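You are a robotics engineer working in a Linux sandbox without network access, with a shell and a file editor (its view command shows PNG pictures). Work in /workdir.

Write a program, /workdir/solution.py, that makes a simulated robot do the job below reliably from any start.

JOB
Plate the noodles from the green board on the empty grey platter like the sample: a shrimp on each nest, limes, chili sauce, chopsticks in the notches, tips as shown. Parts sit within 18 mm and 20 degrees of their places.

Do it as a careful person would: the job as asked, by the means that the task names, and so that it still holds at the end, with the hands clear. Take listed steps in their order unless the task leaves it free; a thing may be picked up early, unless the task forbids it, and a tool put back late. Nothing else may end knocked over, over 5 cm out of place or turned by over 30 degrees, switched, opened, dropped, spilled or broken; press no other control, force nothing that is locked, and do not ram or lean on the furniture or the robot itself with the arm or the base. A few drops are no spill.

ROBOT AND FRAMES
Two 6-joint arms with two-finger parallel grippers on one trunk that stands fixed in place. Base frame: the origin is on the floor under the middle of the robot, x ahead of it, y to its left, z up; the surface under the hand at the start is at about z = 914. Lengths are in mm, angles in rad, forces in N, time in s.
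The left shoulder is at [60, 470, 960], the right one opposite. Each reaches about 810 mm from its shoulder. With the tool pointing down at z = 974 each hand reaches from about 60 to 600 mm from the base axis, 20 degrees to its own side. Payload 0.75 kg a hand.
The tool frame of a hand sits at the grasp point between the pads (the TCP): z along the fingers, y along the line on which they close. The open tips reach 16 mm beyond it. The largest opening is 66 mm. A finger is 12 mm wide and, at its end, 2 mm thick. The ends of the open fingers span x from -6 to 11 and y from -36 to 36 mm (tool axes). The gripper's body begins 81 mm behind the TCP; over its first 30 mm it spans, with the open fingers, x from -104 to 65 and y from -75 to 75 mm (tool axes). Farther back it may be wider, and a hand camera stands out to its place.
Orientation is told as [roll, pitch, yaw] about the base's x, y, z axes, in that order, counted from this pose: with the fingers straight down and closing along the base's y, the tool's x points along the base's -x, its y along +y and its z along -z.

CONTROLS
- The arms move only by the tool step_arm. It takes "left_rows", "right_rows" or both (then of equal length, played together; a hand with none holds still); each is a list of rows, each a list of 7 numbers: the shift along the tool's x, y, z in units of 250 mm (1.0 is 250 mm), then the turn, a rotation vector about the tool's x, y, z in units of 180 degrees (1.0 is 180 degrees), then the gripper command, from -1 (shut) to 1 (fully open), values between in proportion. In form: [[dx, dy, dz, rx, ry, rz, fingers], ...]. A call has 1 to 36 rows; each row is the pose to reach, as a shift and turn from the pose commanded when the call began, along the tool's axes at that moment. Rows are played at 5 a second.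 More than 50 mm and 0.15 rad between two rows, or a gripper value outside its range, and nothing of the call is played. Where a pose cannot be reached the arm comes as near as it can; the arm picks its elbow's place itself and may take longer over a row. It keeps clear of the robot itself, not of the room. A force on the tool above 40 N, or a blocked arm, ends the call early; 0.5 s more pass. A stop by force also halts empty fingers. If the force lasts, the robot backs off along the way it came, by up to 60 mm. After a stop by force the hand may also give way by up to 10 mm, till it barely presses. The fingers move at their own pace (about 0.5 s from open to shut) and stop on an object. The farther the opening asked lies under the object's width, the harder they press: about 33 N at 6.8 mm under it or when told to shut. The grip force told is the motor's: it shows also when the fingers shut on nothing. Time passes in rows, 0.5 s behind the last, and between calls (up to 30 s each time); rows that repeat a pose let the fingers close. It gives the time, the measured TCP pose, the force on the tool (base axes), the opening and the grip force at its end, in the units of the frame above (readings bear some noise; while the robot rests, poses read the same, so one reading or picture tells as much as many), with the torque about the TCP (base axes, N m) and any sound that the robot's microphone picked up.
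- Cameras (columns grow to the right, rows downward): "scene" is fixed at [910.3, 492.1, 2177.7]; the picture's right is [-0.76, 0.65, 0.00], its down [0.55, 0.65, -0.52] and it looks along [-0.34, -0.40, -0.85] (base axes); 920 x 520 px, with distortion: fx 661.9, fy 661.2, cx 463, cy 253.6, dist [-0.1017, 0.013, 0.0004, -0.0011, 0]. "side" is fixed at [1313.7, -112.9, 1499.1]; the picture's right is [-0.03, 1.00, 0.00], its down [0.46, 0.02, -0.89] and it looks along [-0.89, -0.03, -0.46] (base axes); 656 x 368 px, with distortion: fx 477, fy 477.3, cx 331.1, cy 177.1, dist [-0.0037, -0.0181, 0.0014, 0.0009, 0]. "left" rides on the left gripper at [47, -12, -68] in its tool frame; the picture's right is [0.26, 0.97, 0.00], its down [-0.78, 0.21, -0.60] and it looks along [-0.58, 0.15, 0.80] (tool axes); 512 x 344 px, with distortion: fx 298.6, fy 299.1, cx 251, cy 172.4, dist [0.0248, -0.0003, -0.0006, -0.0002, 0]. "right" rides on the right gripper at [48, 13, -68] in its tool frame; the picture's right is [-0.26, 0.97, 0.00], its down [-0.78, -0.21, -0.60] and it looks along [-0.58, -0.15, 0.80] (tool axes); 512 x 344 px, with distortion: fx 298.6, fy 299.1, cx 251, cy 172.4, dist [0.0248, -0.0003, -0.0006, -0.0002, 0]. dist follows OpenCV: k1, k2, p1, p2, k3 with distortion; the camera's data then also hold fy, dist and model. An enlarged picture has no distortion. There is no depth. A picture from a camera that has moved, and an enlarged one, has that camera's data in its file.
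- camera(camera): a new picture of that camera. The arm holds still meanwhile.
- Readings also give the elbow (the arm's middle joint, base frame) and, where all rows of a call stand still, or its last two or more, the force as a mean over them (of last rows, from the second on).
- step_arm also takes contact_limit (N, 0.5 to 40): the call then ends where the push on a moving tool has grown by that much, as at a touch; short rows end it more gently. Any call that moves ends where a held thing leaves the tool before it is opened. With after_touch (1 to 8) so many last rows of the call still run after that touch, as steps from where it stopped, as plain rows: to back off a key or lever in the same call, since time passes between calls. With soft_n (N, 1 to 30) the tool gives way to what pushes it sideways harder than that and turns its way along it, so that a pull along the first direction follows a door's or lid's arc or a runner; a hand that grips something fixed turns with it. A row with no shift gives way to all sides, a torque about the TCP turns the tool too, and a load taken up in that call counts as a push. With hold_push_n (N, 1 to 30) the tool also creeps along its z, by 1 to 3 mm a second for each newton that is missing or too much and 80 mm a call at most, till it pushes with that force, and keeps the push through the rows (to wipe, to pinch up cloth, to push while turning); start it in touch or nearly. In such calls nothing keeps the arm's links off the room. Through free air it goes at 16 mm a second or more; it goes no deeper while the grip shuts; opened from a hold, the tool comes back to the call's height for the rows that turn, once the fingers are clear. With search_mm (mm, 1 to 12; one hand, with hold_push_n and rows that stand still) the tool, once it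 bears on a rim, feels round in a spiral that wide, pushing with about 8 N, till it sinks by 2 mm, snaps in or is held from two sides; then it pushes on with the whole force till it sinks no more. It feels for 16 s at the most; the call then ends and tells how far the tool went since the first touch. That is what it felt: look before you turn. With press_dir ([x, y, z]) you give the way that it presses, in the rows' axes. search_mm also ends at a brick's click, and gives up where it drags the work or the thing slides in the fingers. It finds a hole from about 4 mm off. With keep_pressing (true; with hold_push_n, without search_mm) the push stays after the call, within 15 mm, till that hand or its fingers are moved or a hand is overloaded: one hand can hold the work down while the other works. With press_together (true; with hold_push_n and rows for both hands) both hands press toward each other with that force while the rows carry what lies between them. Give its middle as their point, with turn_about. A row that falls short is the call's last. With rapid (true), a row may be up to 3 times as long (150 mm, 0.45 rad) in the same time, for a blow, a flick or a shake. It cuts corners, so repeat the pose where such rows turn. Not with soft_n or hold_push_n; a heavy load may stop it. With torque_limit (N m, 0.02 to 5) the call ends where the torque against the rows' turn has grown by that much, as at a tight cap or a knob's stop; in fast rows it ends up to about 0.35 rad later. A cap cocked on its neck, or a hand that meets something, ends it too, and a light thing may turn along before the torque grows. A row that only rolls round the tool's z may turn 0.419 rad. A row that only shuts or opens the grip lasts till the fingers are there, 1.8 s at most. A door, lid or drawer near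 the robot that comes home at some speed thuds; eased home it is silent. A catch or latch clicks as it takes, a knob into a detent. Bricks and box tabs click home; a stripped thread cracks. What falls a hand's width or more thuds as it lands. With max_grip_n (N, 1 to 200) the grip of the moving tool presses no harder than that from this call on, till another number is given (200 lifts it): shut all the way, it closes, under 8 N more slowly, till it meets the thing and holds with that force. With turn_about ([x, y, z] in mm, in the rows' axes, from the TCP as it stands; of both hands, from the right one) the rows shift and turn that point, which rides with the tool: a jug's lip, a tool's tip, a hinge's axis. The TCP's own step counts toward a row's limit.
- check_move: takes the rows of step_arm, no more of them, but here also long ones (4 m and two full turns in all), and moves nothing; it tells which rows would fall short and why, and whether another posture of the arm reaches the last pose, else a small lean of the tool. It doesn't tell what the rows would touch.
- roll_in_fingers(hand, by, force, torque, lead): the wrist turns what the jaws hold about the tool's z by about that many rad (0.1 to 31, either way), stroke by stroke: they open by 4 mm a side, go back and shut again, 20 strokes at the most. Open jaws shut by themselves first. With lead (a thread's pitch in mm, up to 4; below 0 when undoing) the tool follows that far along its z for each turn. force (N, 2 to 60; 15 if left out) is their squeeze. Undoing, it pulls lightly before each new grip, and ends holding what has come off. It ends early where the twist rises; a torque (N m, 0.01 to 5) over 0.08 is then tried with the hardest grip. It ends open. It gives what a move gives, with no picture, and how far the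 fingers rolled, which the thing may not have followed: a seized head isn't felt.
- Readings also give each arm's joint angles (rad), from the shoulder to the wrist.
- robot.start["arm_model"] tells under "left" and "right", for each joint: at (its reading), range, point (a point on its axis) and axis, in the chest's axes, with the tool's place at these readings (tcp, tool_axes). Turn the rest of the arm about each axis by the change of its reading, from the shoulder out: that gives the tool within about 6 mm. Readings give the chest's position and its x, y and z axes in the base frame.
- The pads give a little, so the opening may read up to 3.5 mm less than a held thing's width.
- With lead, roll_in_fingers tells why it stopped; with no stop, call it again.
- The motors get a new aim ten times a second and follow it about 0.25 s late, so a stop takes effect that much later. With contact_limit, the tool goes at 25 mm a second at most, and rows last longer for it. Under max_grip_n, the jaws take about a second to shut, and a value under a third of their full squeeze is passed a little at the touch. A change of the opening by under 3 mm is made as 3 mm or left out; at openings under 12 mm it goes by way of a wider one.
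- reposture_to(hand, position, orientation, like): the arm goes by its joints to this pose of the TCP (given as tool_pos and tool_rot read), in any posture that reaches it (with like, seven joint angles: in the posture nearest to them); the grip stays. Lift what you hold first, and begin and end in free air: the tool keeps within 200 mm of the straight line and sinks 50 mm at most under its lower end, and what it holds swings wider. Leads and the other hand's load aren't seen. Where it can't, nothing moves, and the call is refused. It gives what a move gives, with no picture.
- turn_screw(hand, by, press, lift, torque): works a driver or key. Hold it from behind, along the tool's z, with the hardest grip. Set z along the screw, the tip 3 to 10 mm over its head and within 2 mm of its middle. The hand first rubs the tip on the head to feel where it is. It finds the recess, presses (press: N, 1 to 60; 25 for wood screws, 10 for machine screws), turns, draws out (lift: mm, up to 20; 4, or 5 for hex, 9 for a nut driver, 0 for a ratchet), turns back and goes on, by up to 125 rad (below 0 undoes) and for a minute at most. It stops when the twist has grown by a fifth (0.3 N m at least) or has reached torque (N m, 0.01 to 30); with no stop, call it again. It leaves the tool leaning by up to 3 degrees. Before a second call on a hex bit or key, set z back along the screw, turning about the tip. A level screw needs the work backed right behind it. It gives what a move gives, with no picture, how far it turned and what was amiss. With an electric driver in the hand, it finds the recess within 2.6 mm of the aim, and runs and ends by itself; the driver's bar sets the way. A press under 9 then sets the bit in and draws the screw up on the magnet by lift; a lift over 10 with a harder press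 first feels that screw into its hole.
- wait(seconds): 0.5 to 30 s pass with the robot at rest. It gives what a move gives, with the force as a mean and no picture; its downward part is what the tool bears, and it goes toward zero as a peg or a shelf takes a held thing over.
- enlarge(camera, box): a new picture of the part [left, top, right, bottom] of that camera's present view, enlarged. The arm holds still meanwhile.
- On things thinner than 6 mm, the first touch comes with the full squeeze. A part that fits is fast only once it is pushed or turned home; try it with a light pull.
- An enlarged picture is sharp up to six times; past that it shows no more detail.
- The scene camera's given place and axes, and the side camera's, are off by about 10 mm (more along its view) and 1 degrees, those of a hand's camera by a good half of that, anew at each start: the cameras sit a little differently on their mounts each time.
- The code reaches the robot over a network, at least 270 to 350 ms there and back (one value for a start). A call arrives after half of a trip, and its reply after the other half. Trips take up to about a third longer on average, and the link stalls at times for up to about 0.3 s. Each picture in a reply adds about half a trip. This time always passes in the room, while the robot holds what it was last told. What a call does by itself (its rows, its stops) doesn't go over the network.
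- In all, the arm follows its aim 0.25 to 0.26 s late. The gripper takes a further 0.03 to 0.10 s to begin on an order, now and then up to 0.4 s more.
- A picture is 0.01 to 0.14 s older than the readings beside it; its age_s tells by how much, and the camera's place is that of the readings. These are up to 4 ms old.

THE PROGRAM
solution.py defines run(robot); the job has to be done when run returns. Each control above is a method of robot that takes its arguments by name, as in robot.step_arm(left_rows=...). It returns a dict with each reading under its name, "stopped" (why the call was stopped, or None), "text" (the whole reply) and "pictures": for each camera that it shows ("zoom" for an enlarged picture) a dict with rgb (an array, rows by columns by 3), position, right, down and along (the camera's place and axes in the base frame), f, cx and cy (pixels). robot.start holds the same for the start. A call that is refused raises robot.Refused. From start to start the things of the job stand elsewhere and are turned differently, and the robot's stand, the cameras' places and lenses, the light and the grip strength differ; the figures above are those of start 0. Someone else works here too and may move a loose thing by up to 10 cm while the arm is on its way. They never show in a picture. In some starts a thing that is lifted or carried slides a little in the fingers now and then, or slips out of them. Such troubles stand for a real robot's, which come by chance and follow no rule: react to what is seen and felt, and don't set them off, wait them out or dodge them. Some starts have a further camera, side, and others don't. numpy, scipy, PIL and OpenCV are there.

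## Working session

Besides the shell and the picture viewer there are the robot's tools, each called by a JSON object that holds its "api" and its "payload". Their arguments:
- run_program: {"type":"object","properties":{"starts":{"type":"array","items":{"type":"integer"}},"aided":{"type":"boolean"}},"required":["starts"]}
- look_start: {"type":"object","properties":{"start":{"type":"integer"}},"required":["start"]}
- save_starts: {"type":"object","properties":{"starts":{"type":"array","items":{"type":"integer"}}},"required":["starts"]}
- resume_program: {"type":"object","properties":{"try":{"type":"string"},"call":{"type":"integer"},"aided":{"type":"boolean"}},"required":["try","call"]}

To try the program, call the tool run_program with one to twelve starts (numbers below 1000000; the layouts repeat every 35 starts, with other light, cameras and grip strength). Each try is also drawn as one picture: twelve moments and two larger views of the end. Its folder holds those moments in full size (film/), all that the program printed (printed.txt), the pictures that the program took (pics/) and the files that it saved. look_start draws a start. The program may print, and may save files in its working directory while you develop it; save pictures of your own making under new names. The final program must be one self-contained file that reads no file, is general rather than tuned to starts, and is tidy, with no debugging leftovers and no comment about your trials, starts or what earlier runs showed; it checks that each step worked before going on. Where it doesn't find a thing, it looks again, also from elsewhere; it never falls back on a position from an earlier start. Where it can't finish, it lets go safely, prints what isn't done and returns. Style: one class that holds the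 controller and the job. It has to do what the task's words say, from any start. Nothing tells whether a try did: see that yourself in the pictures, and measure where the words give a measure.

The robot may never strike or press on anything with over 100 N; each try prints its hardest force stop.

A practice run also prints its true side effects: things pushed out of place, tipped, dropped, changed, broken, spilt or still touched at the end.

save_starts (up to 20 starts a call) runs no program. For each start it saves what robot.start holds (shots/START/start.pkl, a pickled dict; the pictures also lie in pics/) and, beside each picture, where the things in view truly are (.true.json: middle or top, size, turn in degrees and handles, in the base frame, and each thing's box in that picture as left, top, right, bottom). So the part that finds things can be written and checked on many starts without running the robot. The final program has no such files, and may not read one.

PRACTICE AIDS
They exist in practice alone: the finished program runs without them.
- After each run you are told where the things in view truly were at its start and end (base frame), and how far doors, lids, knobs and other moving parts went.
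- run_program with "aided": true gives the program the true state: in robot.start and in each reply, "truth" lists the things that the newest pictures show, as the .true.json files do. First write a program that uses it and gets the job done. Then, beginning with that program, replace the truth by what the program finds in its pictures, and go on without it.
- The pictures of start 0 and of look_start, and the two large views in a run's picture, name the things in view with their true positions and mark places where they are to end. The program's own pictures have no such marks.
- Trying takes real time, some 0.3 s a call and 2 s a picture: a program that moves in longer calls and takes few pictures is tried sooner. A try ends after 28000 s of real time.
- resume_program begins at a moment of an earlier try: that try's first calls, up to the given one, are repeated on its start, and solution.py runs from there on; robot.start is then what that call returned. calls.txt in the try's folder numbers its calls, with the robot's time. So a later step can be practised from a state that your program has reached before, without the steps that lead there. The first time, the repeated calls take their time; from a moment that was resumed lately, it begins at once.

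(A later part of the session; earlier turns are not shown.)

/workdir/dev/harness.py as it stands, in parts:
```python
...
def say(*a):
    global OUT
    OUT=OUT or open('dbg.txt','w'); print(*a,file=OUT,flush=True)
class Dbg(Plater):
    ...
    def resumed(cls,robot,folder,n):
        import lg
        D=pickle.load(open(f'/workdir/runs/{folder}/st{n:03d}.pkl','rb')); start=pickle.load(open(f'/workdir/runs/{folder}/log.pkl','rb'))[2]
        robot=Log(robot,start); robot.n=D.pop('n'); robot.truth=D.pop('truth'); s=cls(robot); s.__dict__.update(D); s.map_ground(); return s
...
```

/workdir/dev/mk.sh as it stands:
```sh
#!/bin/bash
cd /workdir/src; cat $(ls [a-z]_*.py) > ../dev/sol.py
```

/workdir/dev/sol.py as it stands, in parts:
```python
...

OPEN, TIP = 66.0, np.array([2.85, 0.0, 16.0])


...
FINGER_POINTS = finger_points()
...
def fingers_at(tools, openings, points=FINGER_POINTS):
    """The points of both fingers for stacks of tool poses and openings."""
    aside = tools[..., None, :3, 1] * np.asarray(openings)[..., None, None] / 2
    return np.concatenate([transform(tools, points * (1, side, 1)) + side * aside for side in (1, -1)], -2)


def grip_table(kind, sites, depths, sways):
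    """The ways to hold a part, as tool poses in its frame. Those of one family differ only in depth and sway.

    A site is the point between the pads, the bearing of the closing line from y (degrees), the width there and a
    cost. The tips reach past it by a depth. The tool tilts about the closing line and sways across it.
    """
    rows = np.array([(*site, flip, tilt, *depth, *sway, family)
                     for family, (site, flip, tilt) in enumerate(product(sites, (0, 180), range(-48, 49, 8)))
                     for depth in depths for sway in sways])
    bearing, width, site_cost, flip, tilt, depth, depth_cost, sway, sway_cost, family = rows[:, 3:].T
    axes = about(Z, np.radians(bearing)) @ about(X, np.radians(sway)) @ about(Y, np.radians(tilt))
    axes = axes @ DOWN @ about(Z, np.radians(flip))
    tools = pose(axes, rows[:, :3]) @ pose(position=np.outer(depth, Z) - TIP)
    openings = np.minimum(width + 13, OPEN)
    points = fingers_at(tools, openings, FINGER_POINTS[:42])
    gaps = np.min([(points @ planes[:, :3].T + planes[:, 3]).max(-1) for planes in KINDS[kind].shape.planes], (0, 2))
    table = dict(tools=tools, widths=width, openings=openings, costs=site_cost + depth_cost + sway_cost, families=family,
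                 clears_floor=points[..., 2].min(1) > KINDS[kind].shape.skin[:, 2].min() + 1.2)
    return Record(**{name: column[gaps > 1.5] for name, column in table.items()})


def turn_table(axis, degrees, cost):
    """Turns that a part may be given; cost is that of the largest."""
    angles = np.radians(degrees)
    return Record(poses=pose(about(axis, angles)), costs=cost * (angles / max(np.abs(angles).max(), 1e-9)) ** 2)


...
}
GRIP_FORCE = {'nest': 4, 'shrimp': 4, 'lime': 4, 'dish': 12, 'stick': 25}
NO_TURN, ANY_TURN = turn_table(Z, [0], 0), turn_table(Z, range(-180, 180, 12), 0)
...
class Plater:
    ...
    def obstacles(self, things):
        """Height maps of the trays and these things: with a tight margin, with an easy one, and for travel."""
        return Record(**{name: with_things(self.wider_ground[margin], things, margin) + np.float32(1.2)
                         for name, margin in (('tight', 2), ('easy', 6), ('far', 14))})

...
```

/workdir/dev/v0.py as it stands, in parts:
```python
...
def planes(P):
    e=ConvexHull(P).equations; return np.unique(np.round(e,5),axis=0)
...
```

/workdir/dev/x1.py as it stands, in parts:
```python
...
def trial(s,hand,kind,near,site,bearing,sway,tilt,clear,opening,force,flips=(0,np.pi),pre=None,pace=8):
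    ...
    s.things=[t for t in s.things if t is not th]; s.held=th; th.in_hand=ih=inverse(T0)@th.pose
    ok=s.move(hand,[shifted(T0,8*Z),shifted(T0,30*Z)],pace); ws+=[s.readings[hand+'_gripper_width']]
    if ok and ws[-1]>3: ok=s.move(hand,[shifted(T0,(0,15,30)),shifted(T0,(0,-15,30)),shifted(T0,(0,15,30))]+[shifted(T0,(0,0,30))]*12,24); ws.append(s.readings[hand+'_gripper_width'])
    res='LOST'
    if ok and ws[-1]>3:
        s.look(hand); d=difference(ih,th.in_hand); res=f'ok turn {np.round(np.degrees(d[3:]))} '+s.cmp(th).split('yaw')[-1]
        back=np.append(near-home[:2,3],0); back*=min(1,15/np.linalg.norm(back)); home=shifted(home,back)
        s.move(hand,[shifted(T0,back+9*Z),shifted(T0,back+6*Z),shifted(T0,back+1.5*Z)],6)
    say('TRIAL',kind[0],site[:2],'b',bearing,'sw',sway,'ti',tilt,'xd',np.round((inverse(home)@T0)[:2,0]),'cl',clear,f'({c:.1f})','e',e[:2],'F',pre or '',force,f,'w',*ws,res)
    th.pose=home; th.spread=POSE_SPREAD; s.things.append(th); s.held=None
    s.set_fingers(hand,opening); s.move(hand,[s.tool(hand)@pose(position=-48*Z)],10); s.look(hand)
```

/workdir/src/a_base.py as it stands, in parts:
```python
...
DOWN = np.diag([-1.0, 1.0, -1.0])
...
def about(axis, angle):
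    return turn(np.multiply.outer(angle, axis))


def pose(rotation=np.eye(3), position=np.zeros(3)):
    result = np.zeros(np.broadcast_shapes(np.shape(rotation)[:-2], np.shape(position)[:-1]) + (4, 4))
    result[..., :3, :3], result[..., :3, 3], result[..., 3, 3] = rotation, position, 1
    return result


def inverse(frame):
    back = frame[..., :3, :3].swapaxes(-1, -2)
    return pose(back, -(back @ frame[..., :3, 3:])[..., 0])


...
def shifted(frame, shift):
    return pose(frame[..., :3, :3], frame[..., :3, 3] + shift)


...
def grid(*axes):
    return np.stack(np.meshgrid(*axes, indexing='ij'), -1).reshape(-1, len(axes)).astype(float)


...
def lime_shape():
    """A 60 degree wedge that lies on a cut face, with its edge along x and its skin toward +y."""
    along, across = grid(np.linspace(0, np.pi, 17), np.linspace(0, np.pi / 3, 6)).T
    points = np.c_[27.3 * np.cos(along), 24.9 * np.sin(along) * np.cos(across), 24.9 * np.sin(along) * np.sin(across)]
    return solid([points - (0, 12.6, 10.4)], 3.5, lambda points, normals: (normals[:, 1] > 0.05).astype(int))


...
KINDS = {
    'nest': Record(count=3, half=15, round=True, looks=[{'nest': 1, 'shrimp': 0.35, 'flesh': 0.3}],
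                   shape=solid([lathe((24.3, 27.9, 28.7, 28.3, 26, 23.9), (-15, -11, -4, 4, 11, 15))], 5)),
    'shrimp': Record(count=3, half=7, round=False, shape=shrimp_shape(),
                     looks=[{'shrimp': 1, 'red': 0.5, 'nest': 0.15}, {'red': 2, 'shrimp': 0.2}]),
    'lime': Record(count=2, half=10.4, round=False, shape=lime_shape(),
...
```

```bash
cd /workdir; d=$(ls -d runs/* | tail -1); echo $d; grep -A12 "Traceback" $d/dbg.txt; grep "TRIAL" $d/dbg.txt | cut -c7-200
```

```text
runs/015_start7
n (0, 0) b 0 sw 0 ti 0 xd [-1.  0.] cl 6 (5.2) e [-0.3  0.1] F  200 29.0 w 45.8 43.1 43.1 ok turn [-4. -1.  5.]  0 tilt 5/0
s (1, 2.8) b 88 sw 0 ti 0 xd [-0. -1.] cl 3 (2.1) e [-1.8  0.4] F  200 28.5 w 33.7 33.0 33.0 ok turn [ 1.  2. -2.]  -4 tilt 3/0
l (0, 1) b 0 sw 0 ti 0 xd [-1. -0.] cl -0.7 (0.8) e [0.3 0.3] F  3 1.9 w 27.3 4.6 0.0 LOST
l (0, 1) b 0 sw 0 ti 0 xd [-1.  0.] cl -0.7 (1.1) e [-0.7  0.8] F 4 9 6.6 w 23.8 22.7 0.0 LOST
l (0, 1) b 0 sw 0 ti 0 xd [-1. -0.] cl -0.7 (1.3) e [-0.2 -0.2] F 4 15 13.6 w 23.1 21.3 0.0 LOST
l (0, 1) b 0 sw 0 ti 0 xd [-1. -0.] cl 1.2 (1.6) e [-0.5  0.7] F  3 2.0 w 23.5 13.0 LOST
l (0, 1) b 0 sw 0 ti 0 xd [-1.  0.] cl 1.2 (1.2) e [ 0.8 -0.2] F 4 9 7.1 w 22.9 22.0 20.7 20.7 ok turn [-0.  4. -4.]  -4 tilt 4/5
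l (0, 1) b 0 sw 0 ti 0 xd [-1.  0.] cl 1.2 (1.8) e [-0.3 -1.3] F 4 15 14.2 w 21.1 18.0 0.0 LOST
l (0, 1) b 0 sw -10 ti 0 xd [-1. -0.] cl -0.7 (1.2) e [0.7 1.5] F  3 3.1 w 20.9 9.9 LOST
l (0, 1) b 0 sw -10 ti 0 xd [-1. -0.] cl -0.7 (1.0) e [0.7 0.1] F 4 9 8.3 w 20.9 20.5 19.6 19.6 ok turn [-8.  1. -3.]  -3 tilt 6/3
l (0, 1) b 0 sw -10 ti 0 xd [-1. -0.] cl -0.7 (1.1) e [0.3 0.3] F 4 15 12.6 w 20.9 19.8 0.0 LOST
l (0, 1) b 0 sw -10 ti 0 xd [-1. -0.] cl 1.2 (1.4) e [ 0.2 -0.6] F  3 3.2 w 21.1 12.5 LOST
l (0, 1) b 0 sw -10 ti 0 xd [-1.  0.] cl 1.2 (1.6) e [-0.   0.1] F 4 9 7.8 w 20.2 19.6 18.9 18.9 ok turn [-4. -1. -4.]  -4 tilt 3/3
l (0, 1) b 0 sw -10 ti 0 xd [-1.  0.] cl 1.2 (1.5) e [-0.1  0.1] F 4 15 14.7 w 20.9 19.4 0.4 LOST
l (0, 1) b 0 sw 0 ti -30 xd [-1. -0.] cl -0.7 (1.4) e [ 1.4 -1.1] F  3 4.9 w 22.4 22.4 22.4 ok turn [ 2.  1. -2.]  -2 tilt 4/0
l (0, 1) b 0 sw 0 ti -30 xd [-1. -0.] cl -0.7 (1.3) e [ 1.4 -0.9] F 4 9 7.4 w 23.1 22.2 22.2 0.0 LOST
l (0, 1) b 0 sw 0 ti -30 xd [-1. -0.] cl -0.7 (1.2) e [ 0.4 -0.2] F 4 15 12.8 w 22.7 21.6 21.6 21.6 ok turn [ 2. -0. -2.]  -0 tilt 3/0
l (0, 1) b 0 sw 0 ti -30 xd [-1. -0.] cl 1.2 (1.1) e [ 0.  -0.5] F  3 3.6 w 22.0 5.7 LOST
l (0, 1) b 0 sw 0 ti -30 xd [-1. -0.] cl 1.2 (1.5) e [ 0.6 -0.3] F 4 9 6.2 w 22.0 19.4 17.2 17.2 ok turn [ 2. -3. -1.]  -1 tilt 5/4
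l (0, 1) b 0 sw 0 ti -30 xd [-1. -0.] cl 1.2 (1.3) e [0.4 0.5] F 4 15 13.7 w 22.0 18.9 0.0 LOST
l (0, 1) b 0 sw -10 ti -30 xd [-1. -0.] cl -0.7 (1.6) e [ 0.7 -0.1] F  3 5.4 w 20.0 19.8 19.8 ok turn [ 1. -1. -4.]  -1 tilt 1/2
l (0, 1) b 0 sw -10 ti -30 xd [-1. -0.] cl -0.7 (1.2) e [0.7 0.7] F 4 9 7.7 w 20.2 19.8 19.6 19.6 ok turn [-0. -0. -3.]  -0 tilt 2/2
l (0, 1) b 0 sw -10 ti -30 xd [-1. -0.] cl -0.7 (1.0) e [1.5 0.7] F 4 15 12.3 w 20.2 19.1 0.0 LOST
l (0, 1) b 0 sw -10 ti -30 xd [-1. -0.] cl 1.2 (1.0) e [ 0.2 -0.9] F  3 3.7 w 19.6 19.4 19.4 ok turn [-5.  0. -6.]  -3 tilt 5/2
l (0, 1) b 0 sw -10 ti -30 xd [-1. -0.] cl 1.2 (2.0) e [-0.7 -0. ] F 4 9 7.1 w 16.7 16.3 0.0 LOST
l (0, 1) b 0 sw -10 ti -30 xd [-1. -0.] cl 1.2 (1.1) e [0.6 0.6] F 4 15 15.1 w 19.4 16.7 0.0 LOST
```

```bash
cd /workdir; python - <<'E'
p='dev/x1.py'; s=open(p).read()
s=s.replace("""    say('TRIAL',kind[0],site[:2],'b',bearing,'sw',sway,'ti',tilt,'xd',np.round((inverse(home)@T0)[:2,0]),'cl',clear,f'({c:.1f})','e',e[:2],'F',pre or '',force,f,'w',*ws,res)
""","""    say('TRIAL',f'y{site[1]:.1f} b{bearing} sw{sway} ti{tilt} xd{np.sign((inverse(home)@T0)[int(bearing>45),0]):.0f} cl{c:.1f} e{e[1]:.1f} F{force} w',*ws,res[:4] if res=='LOST' else 'ok t'+res.split('/')[-1])
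""")
open(p,'w').write(s)
E
cat > dev/x2.py <<'E'
from x1 import *
def y_for(tilt,r,clear):
    ax=about(Z,np.pi/2)@about(Y,np.radians(tilt))@DOWN
    a,b=grid(np.linspace(-1,1,41),np.linspace(0,25,51)).T; P=np.c_[a*(4.95+.31*b),0*a,-b]@ax.T; P[:,2]+=clear-P[:,2].min()
    for y in np.arange(-20,15,.25):
        Y_,H=P[:,1]+y+12.6,P[:,2]; ok=(Y_>0)&(H<1.732*Y_)
        if ok.any() and np.hypot(Y_,H)[ok].min()>r and y>-12.6-2*(tilt==0): return y
def run(robot):
    s=Dbg.resumed(robot,'011_start7',41)
    try:
        for ti in(0,-20,20,-42):
          for sw in(-7,-14):
              for F in(5.5,7.5):
                trial(s,'left','lime',(466,300),(0,1,-7),0,sw,ti,-.7,31,F)
        for ti in(0,-20,20,-40,40):
          for r in(4.5,6.5,8.5):
                trial(s,'left','lime',(466,300),(0,y_for(ti,r,1),-6),90,0,ti,0.3,66,6,flips=(np.pi,) if ti==0 else (0,np.pi))
    except Exception: say(traceback.format_exc())
E
cd dev; python -c "
from x2 import *
for ti in(0,-20,20,-40,40): print(ti,[y_for(ti,r,1) for r in (4.5,6.5,8.5)])"
```

```text
0 [np.float64(-3.25), np.float64(-1.0), np.float64(1.0)]
-20 [np.float64(-3.0), np.float64(-0.5), np.float64(2.0)]
20 [np.float64(-7.0), np.float64(-3.0), np.float64(-0.5)]
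-40 [np.float64(-12.0), np.float64(-12.0), np.float64(5.5)]
40 [np.float64(-10.5), np.float64(-7.25), np.float64(-4.25)]
```

```bash
cd /workdir; python - <<'E'
p='dev/x2.py'; s=open(p).read()
s=s.replace("np.arange(-20,15,.25)","np.arange(15,-25,-.25)").replace("if ok.any() and np.hypot(Y_,H)[ok].min()>r and y>-12.6-2*(tilt==0): return y","if ok.any() and np.hypot(Y_,H)[ok].min()<r: return y")
open(p,'w').write(s)
E
cd dev; python -c "
from x2 import *
for ti in(0,-20,20,-40,40): print(ti,[y_for(ti,r,1) for r in (4.5,6.5,8.5)], (about(Z,np.pi/2)@about(Y,np.radians(ti))@DOWN)[:,2])"
```

```text
0 [np.float64(-3.5), np.float64(-1.25), np.float64(0.75)] [ 0.  0. -1.]
-20 [np.float64(-3.25), np.float64(-0.75), np.float64(1.75)] [ 0.   0.3 -0.9]
20 [np.float64(-7.25), np.float64(-3.25), np.float64(-0.75)] [-0.  -0.3 -0.9]
-40 [np.float64(-2.25), np.float64(1.5), np.float64(5.25)] [ 0.   0.6 -0.8]
40 [np.float64(-10.75), np.float64(-7.5), np.float64(-4.5)] [-0.  -0.6 -0.8]
```

{"api": "resume_program", "payload": {"try": "011_start7", "call": 41, "aided": true}}

```text
start 7: the program ran to its end; ended at 986 s after 411 calls; force stops 0; side effects: none; picture: runs/016_start7/film.png
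truly, at the start (base frame, mm): oblong platter middle [456.0, -43.0, 923.0], turned -7.0 degrees; noodle nest middle [553.0, 465.0, 939.0], turned -97.0 degrees; noodle nest middle [521.0, 375.0, 939.0], turned -121.0 degrees; noodle nest middle [585.0, 278.0, 937.0], turned 114.0 degrees; jumbo shrimp middle [322.0, 425.0, 921.0], turned -113.0 degrees; jumbo shrimp middle [293.0, 238.0, 921.0], turned -96.0 degrees; jumbo shrimp middle [317.0, 342.0, 927.0], turned -36.0 degrees; lime wedge middle [545.0, 201.0, 934.0], turned -130.0 degrees; lime wedge middle [466.0, 314.0, 934.0], turned -9.0 degrees; chili sauce dish middle [419.0, 197.0, 933.0], turned 52.0 degrees; red chopstick middle [413.0, 411.0, 942.0], turned 173.0 degrees; red chopstick middle [377.0, 415.0, 942.0], turned 173.0 degrees; garnish board middle [464.0, 370.0, 926.0], turned -97.0 degrees; sample dish middle [497.0, -434.0, 966.0], turned -104.0 degrees
truly, at the end (base frame, mm): oblong platter middle [456.0, -43.0, 923.0], turned -7.0 degrees; noodle nest middle [559.0, 466.0, 939.0], turned -96.0 degrees; noodle nest middle [527.0, 375.0, 939.0], turned -120.0 degrees; noodle nest middle [596.0, 279.0, 937.0], turned 115.0 degrees; jumbo shrimp middle [322.0, 425.0, 921.0], turned -113.0 degrees; jumbo shrimp middle [293.0, 238.0, 921.0], turned -96.0 degrees; jumbo shrimp middle [313.0, 342.0, 921.0], turned -44.0 degrees; lime wedge middle [555.0, 201.0, 934.0], turned -129.0 degrees; lime wedge middle [466.0, 305.0, 934.0], turned 23.0 degrees; chili sauce dish middle [423.0, 192.0, 932.0], turned 48.0 degrees; red chopstick middle [422.0, 409.0, 942.0], turned 173.0 degrees; red chopstick middle [384.0, 413.0, 942.0], turned 174.0 degrees; garnish board middle [471.0, 369.0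, 926.0], turned -96.0 degrees; burner cap middle [870.0, 248.0, 929.0], turned -90.0 degrees; sample dish middle [497.0, -434.0, 966.0], turned -104.0 degrees
```

```bash
cd /workdir; d=$(ls -d runs/* | tail -1); echo $d; grep -A12 "Traceback" $d/dbg.txt; grep "TRIAL" $d/dbg.txt | cut -c7-200
```

```text
runs/016_start7
y1.0 b0 sw-7 ti0 xd-1 cl1.4 e0.8 F5.5 w 21.3 21.1 21.1 ok t1
y1.0 b0 sw-7 ti0 xd-1 cl1.3 e0.8 F7.5 w 21.1 21.1 21.1 ok t1
y1.0 b0 sw-14 ti0 xd-1 cl1.4 e0.7 F5.5 w 20.2 0.0 LOST
y1.0 b0 sw-14 ti0 xd-1 cl1.4 e1.9 F7.5 w 20.0 4.4 LOST
y1.0 b0 sw-7 ti-20 xd-1 cl1.5 e1.0 F5.5 w 20.9 20.9 20.9 ok t0
y1.0 b0 sw-7 ti-20 xd-1 cl2.0 e0.2 F7.5 w 21.1 20.9 20.9 ok t0
y1.0 b0 sw-14 ti-20 xd-1 cl1.7 e0.5 F5.5 w 19.1 18.3 18.0 ok t6
y1.0 b0 sw-14 ti-20 xd-1 cl1.5 e0.4 F7.5 w 19.4 0.0 LOST
y1.0 b0 sw-7 ti20 xd-1 cl1.4 e1.5 F5.5 w 20.2 20.2 20.2 ok t1
y1.0 b0 sw-7 ti20 xd-1 cl1.4 e0.3 F7.5 w 20.5 20.5 20.5 ok t1
y1.0 b0 sw-14 ti20 xd-1 cl1.8 e0.9 F5.5 w 18.9 18.9 18.9 ok t1
y1.0 b0 sw-14 ti20 xd-1 cl1.7 e0.9 F7.5 w 18.9 18.3 18.3 ok t5
y1.0 b0 sw-7 ti-42 xd-1 cl1.6 e-1.4 F5.5 w 20.7 20.7 20.7 ok t1
y1.0 b0 sw-7 ti-42 xd-1 cl1.6 e-0.6 F7.5 w 20.9 20.9 20.9 ok t0
y1.0 b0 sw-14 ti-42 xd-1 cl1.7 e-0.4 F5.5 w 19.8 15.2 LOST
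y1.0 b0 sw-14 ti-42 xd-1 cl1.6 e-0.8 F7.5 w 19.1 17.6 17.6 ok t6
y-3.5 b90 sw0 ti0 xd1 cl1.5 e0.2 F6 w 52.8 51.3 51.3 ok t0
y-1.2 b90 sw0 ti0 xd1 cl1.5 e-0.1 F6 w 52.6 51.3 51.3 ok t0
y0.8 b90 sw0 ti0 xd1 cl1.4 e0.4 F6 w 50.8 50.6 50.6 ok t0
y-3.2 b90 sw0 ti-20 xd1 cl2.1 e-1.4 F6 w 52.4 51.0 51.0 ok t0
y-0.8 b90 sw0 ti-20 xd1 cl2.1 e-1.0 F6 w 50.8 50.8 50.8 ok t0
y1.8 b90 sw0 ti-20 xd1 cl2.0 e-1.0 F6 w 49.5 35.4 LOST
y-7.2 b90 sw0 ti20 xd1 cl1.3 e1.4 F6 w 48.8 30.4 LOST
y-3.2 b90 sw0 ti20 xd1 cl1.4 e0.2 F6 w 50.2 40.7 LOST
y-0.8 b90 sw0 ti20 xd1 cl1.4 e-0.7 F6 w 50.6 50.4 50.4 ok t0
y-2.2 b90 sw0 ti-40 xd1 cl2.0 e-0.1 F6 w 51.9 51.3 51.3 ok t0
y1.5 b90 sw0 ti-40 xd1 cl1.9 e0.1 F6 w 50.6 50.4 50.4 ok t0
y5.2 b90 sw0 ti-40 xd1 cl2.0 e-1.0 F6 w 48.4 48.4 48.4 ok t0
y-10.8 b90 sw0 ti40 xd-1 cl2.0 e0.9 F6 w 51.0 51.0 51.0 ok t0
y-7.5 b90 sw0 ti40 xd1 cl1.2 e0.4 F6 w 51.5 51.3 51.3 ok t0
y-4.5 b90 sw0 ti40 xd1 cl1.3 e-0.5 F6 w 50.8 51.0 51.0 ok t0
```

```bash
cd /workdir
python - <<'E'
p='src/a_grip.py'; s=open(p).read()
a=s.index('def grip_table'); b=s.index('def turn_table')
s=s[:a]+'''def grip_table(kind, *groups):
    """The ways to hold a part, as tool poses in its frame, from groups of sites, tilts and variants.

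    A site is the point between the pads, the bearing of the closing line from y, the width there and a cost. The
    tool tilts about the closing line. A variant is how far the tips reach past the site, how high they stay over
    the part's underside at least, how far the closing line sways from level, and a cost. Angles are in degrees.
    The variants of one grip make a family.
    """
    families = [(*site, flip, tilt, variants) for sites, tilts, variants in groups
                for site, flip, tilt in product(sites, (0, 180), tilts)]
    rows = np.array([(*family[:-1], *variant, k) for k, family in enumerate(families) for variant in family[-1]])
    bearing, width, site_cost, flip, tilt, depth, least, sway, variant_cost, family = rows[:, 3:].T
    axes = about(Z, np.radians(bearing)) @ about(X, np.radians(sway)) @ about(Y, np.radians(tilt))
    tools = pose(axes @ DOWN @ about(Z, np.radians(flip)), rows[:, :3]) @ pose(position=np.outer(depth, Z) - TIP)
    shape, openings = KINDS[kind].shape, np.minimum(width + 12, OPEN)
    height = fingers_at(tools, openings)[..., 2].min(1) - shape.skin[:, 2].min()
    tools = shifted(tools, np.outer(np.maximum(least - height, 0), Z))
    points = fingers_at(tools, openings, FINGER_POINTS[:42])
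    gaps = np.min([(points @ planes[:, :3].T + planes[:, 3]).max(-1) for planes in shape.planes], (0, 2))
    table = dict(tools=tools, widths=width, openings=openings, costs=site_cost + variant_cost, families=family,
                 clears_floor=np.maximum(height, least) > FLOOR_GAP)
    return Record(**{name: column[gaps > 1.5] for name, column in table.items()})


'''+s[b:]
a=s.index('LEVEL = '); b=s.index('GRIP_FORCE')
s=s[:a]+'''TILTS = range(-48, 49, 8)
GRIPS = {
    'nest': grip_table('nest', ([(0, 0, -2, 0, 57, 0)], TILTS, [(7, 3, 0, 0), (3, 3, 0, 0.6)])),
    'dish': grip_table('dish', ([(0, 0, 1, 0, 51.5, 0)], TILTS, [(7, 3, 0, 0), (3, 3, 0, 0.6)])),
    # A wedge holds only when it is taken at its very bottom: across, with the finger at its skin a little lower
    # than the other, or from end to end, close to its edge.
    'lime': grip_table('lime', ([(0, 1, -15, 0, 21.5, 0)], TILTS,
                                [(0, 1.3, -6, 0), (0, -2, -14, 0.3), (0, 3, -5, 2.5), (0, 5, -4, 5)]),
                       *(([(0, y, -15, 90, 52, 1.5)], tilts, [(0, 1.3, 0, 0), (0, -2, 0, 0.3), (0, 3.5, 0, 1.5)])
                         for y, tilts in ((1.5, TILTS[:3]), (-1.3, TILTS[3:9]), (-4.5, TILTS[9:11]), (-7, TILTS[11:])))),
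    'shrimp': grip_table('shrimp', ([(1, 2.8, 1, 88, 45, 0), (1, -0.6, 1, 101, 45.5, 0.1), (3.5, 6, 1, 73, 41, 0.4),
                                     (-1.7, 3.2, 1, 117, 43, 0.4), (0.7, -3.2, 1, 143, 47, 1),
                                     (1.3, 12, 1, 0, 17, 0.5), (-8.7, 9.8, 1, 30, 15.5, 0.8)], TILTS,
                                    [(5, 2.5, 0, 0), (3, 4, 0, 0.5), (5, 2.5, -6, 0.5), (5, 2.5, 6, 0.5)])),
    'stick': grip_table('stick', ([(0, y, 0, 90, 7.4, cost) for y, cost in ((-10, 0), (-35, 0.5), (15, 0.5), (-55, 1.5))],
                                  TILTS, [(5, -9, 0, 0), (2, -9, 0, 0.2), (2, 1.3, 0, 0.5)])),
}
'''+s[b:]
s=s.replace("'lime': 4, 'dish': 12","'lime': 6.5, 'dish': 12")
s=s.replace("OPEN, TIP = 66.0, np.array([2.85, 0.0, 16.0])","OPEN, TIP = 66.0, np.array([2.85, 0.0, 16.0])\nFLOOR_GAP = 1.2  # the fingers as modelled touch a surface from this far")
open(p,'w').write(s)
p='src/c_plan.py'; s=open(p).read()
s=s.replace("np.float32(1.2)","np.float32(FLOOR_GAP)")
open(p,'w').write(s)
p='src/a_base.py'; s=open(p).read()
s=s.replace("np.c_[27.3 * np.cos(along), 24.9 * np.sin(along) * np.cos(across), 24.9 * np.sin(along) * np.sin(across)]","np.c_[27 * np.cos(along), 24.4 * np.sin(along) * np.cos(across), 24.4 * np.sin(along) * np.sin(across)]").replace("points - (0, 12.6, 10.4)","points - (0, 12.3, 10.4)")
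open(p,'w').write(s)
E
bash dev/mk.sh; cd dev; python -c "
from sol import *
for k,g in GRIPS.items(): print(k,len(g.costs),g.clears_floor.sum(),KINDS[k].shape.skin[:,2].min(), min(p[:,2].min() for p in KINDS[k].shape.pieces))"
```

```text
nest 52 52 -15.000000000000002 -15.0
dish 52 52 -11.0 -11.0
lime 182 130 -10.400000000000004 -10.4
shrimp 529 529 -7.6217905273340225 -7.6217905273340225
stick 312 128 -4.1 -4.1
```

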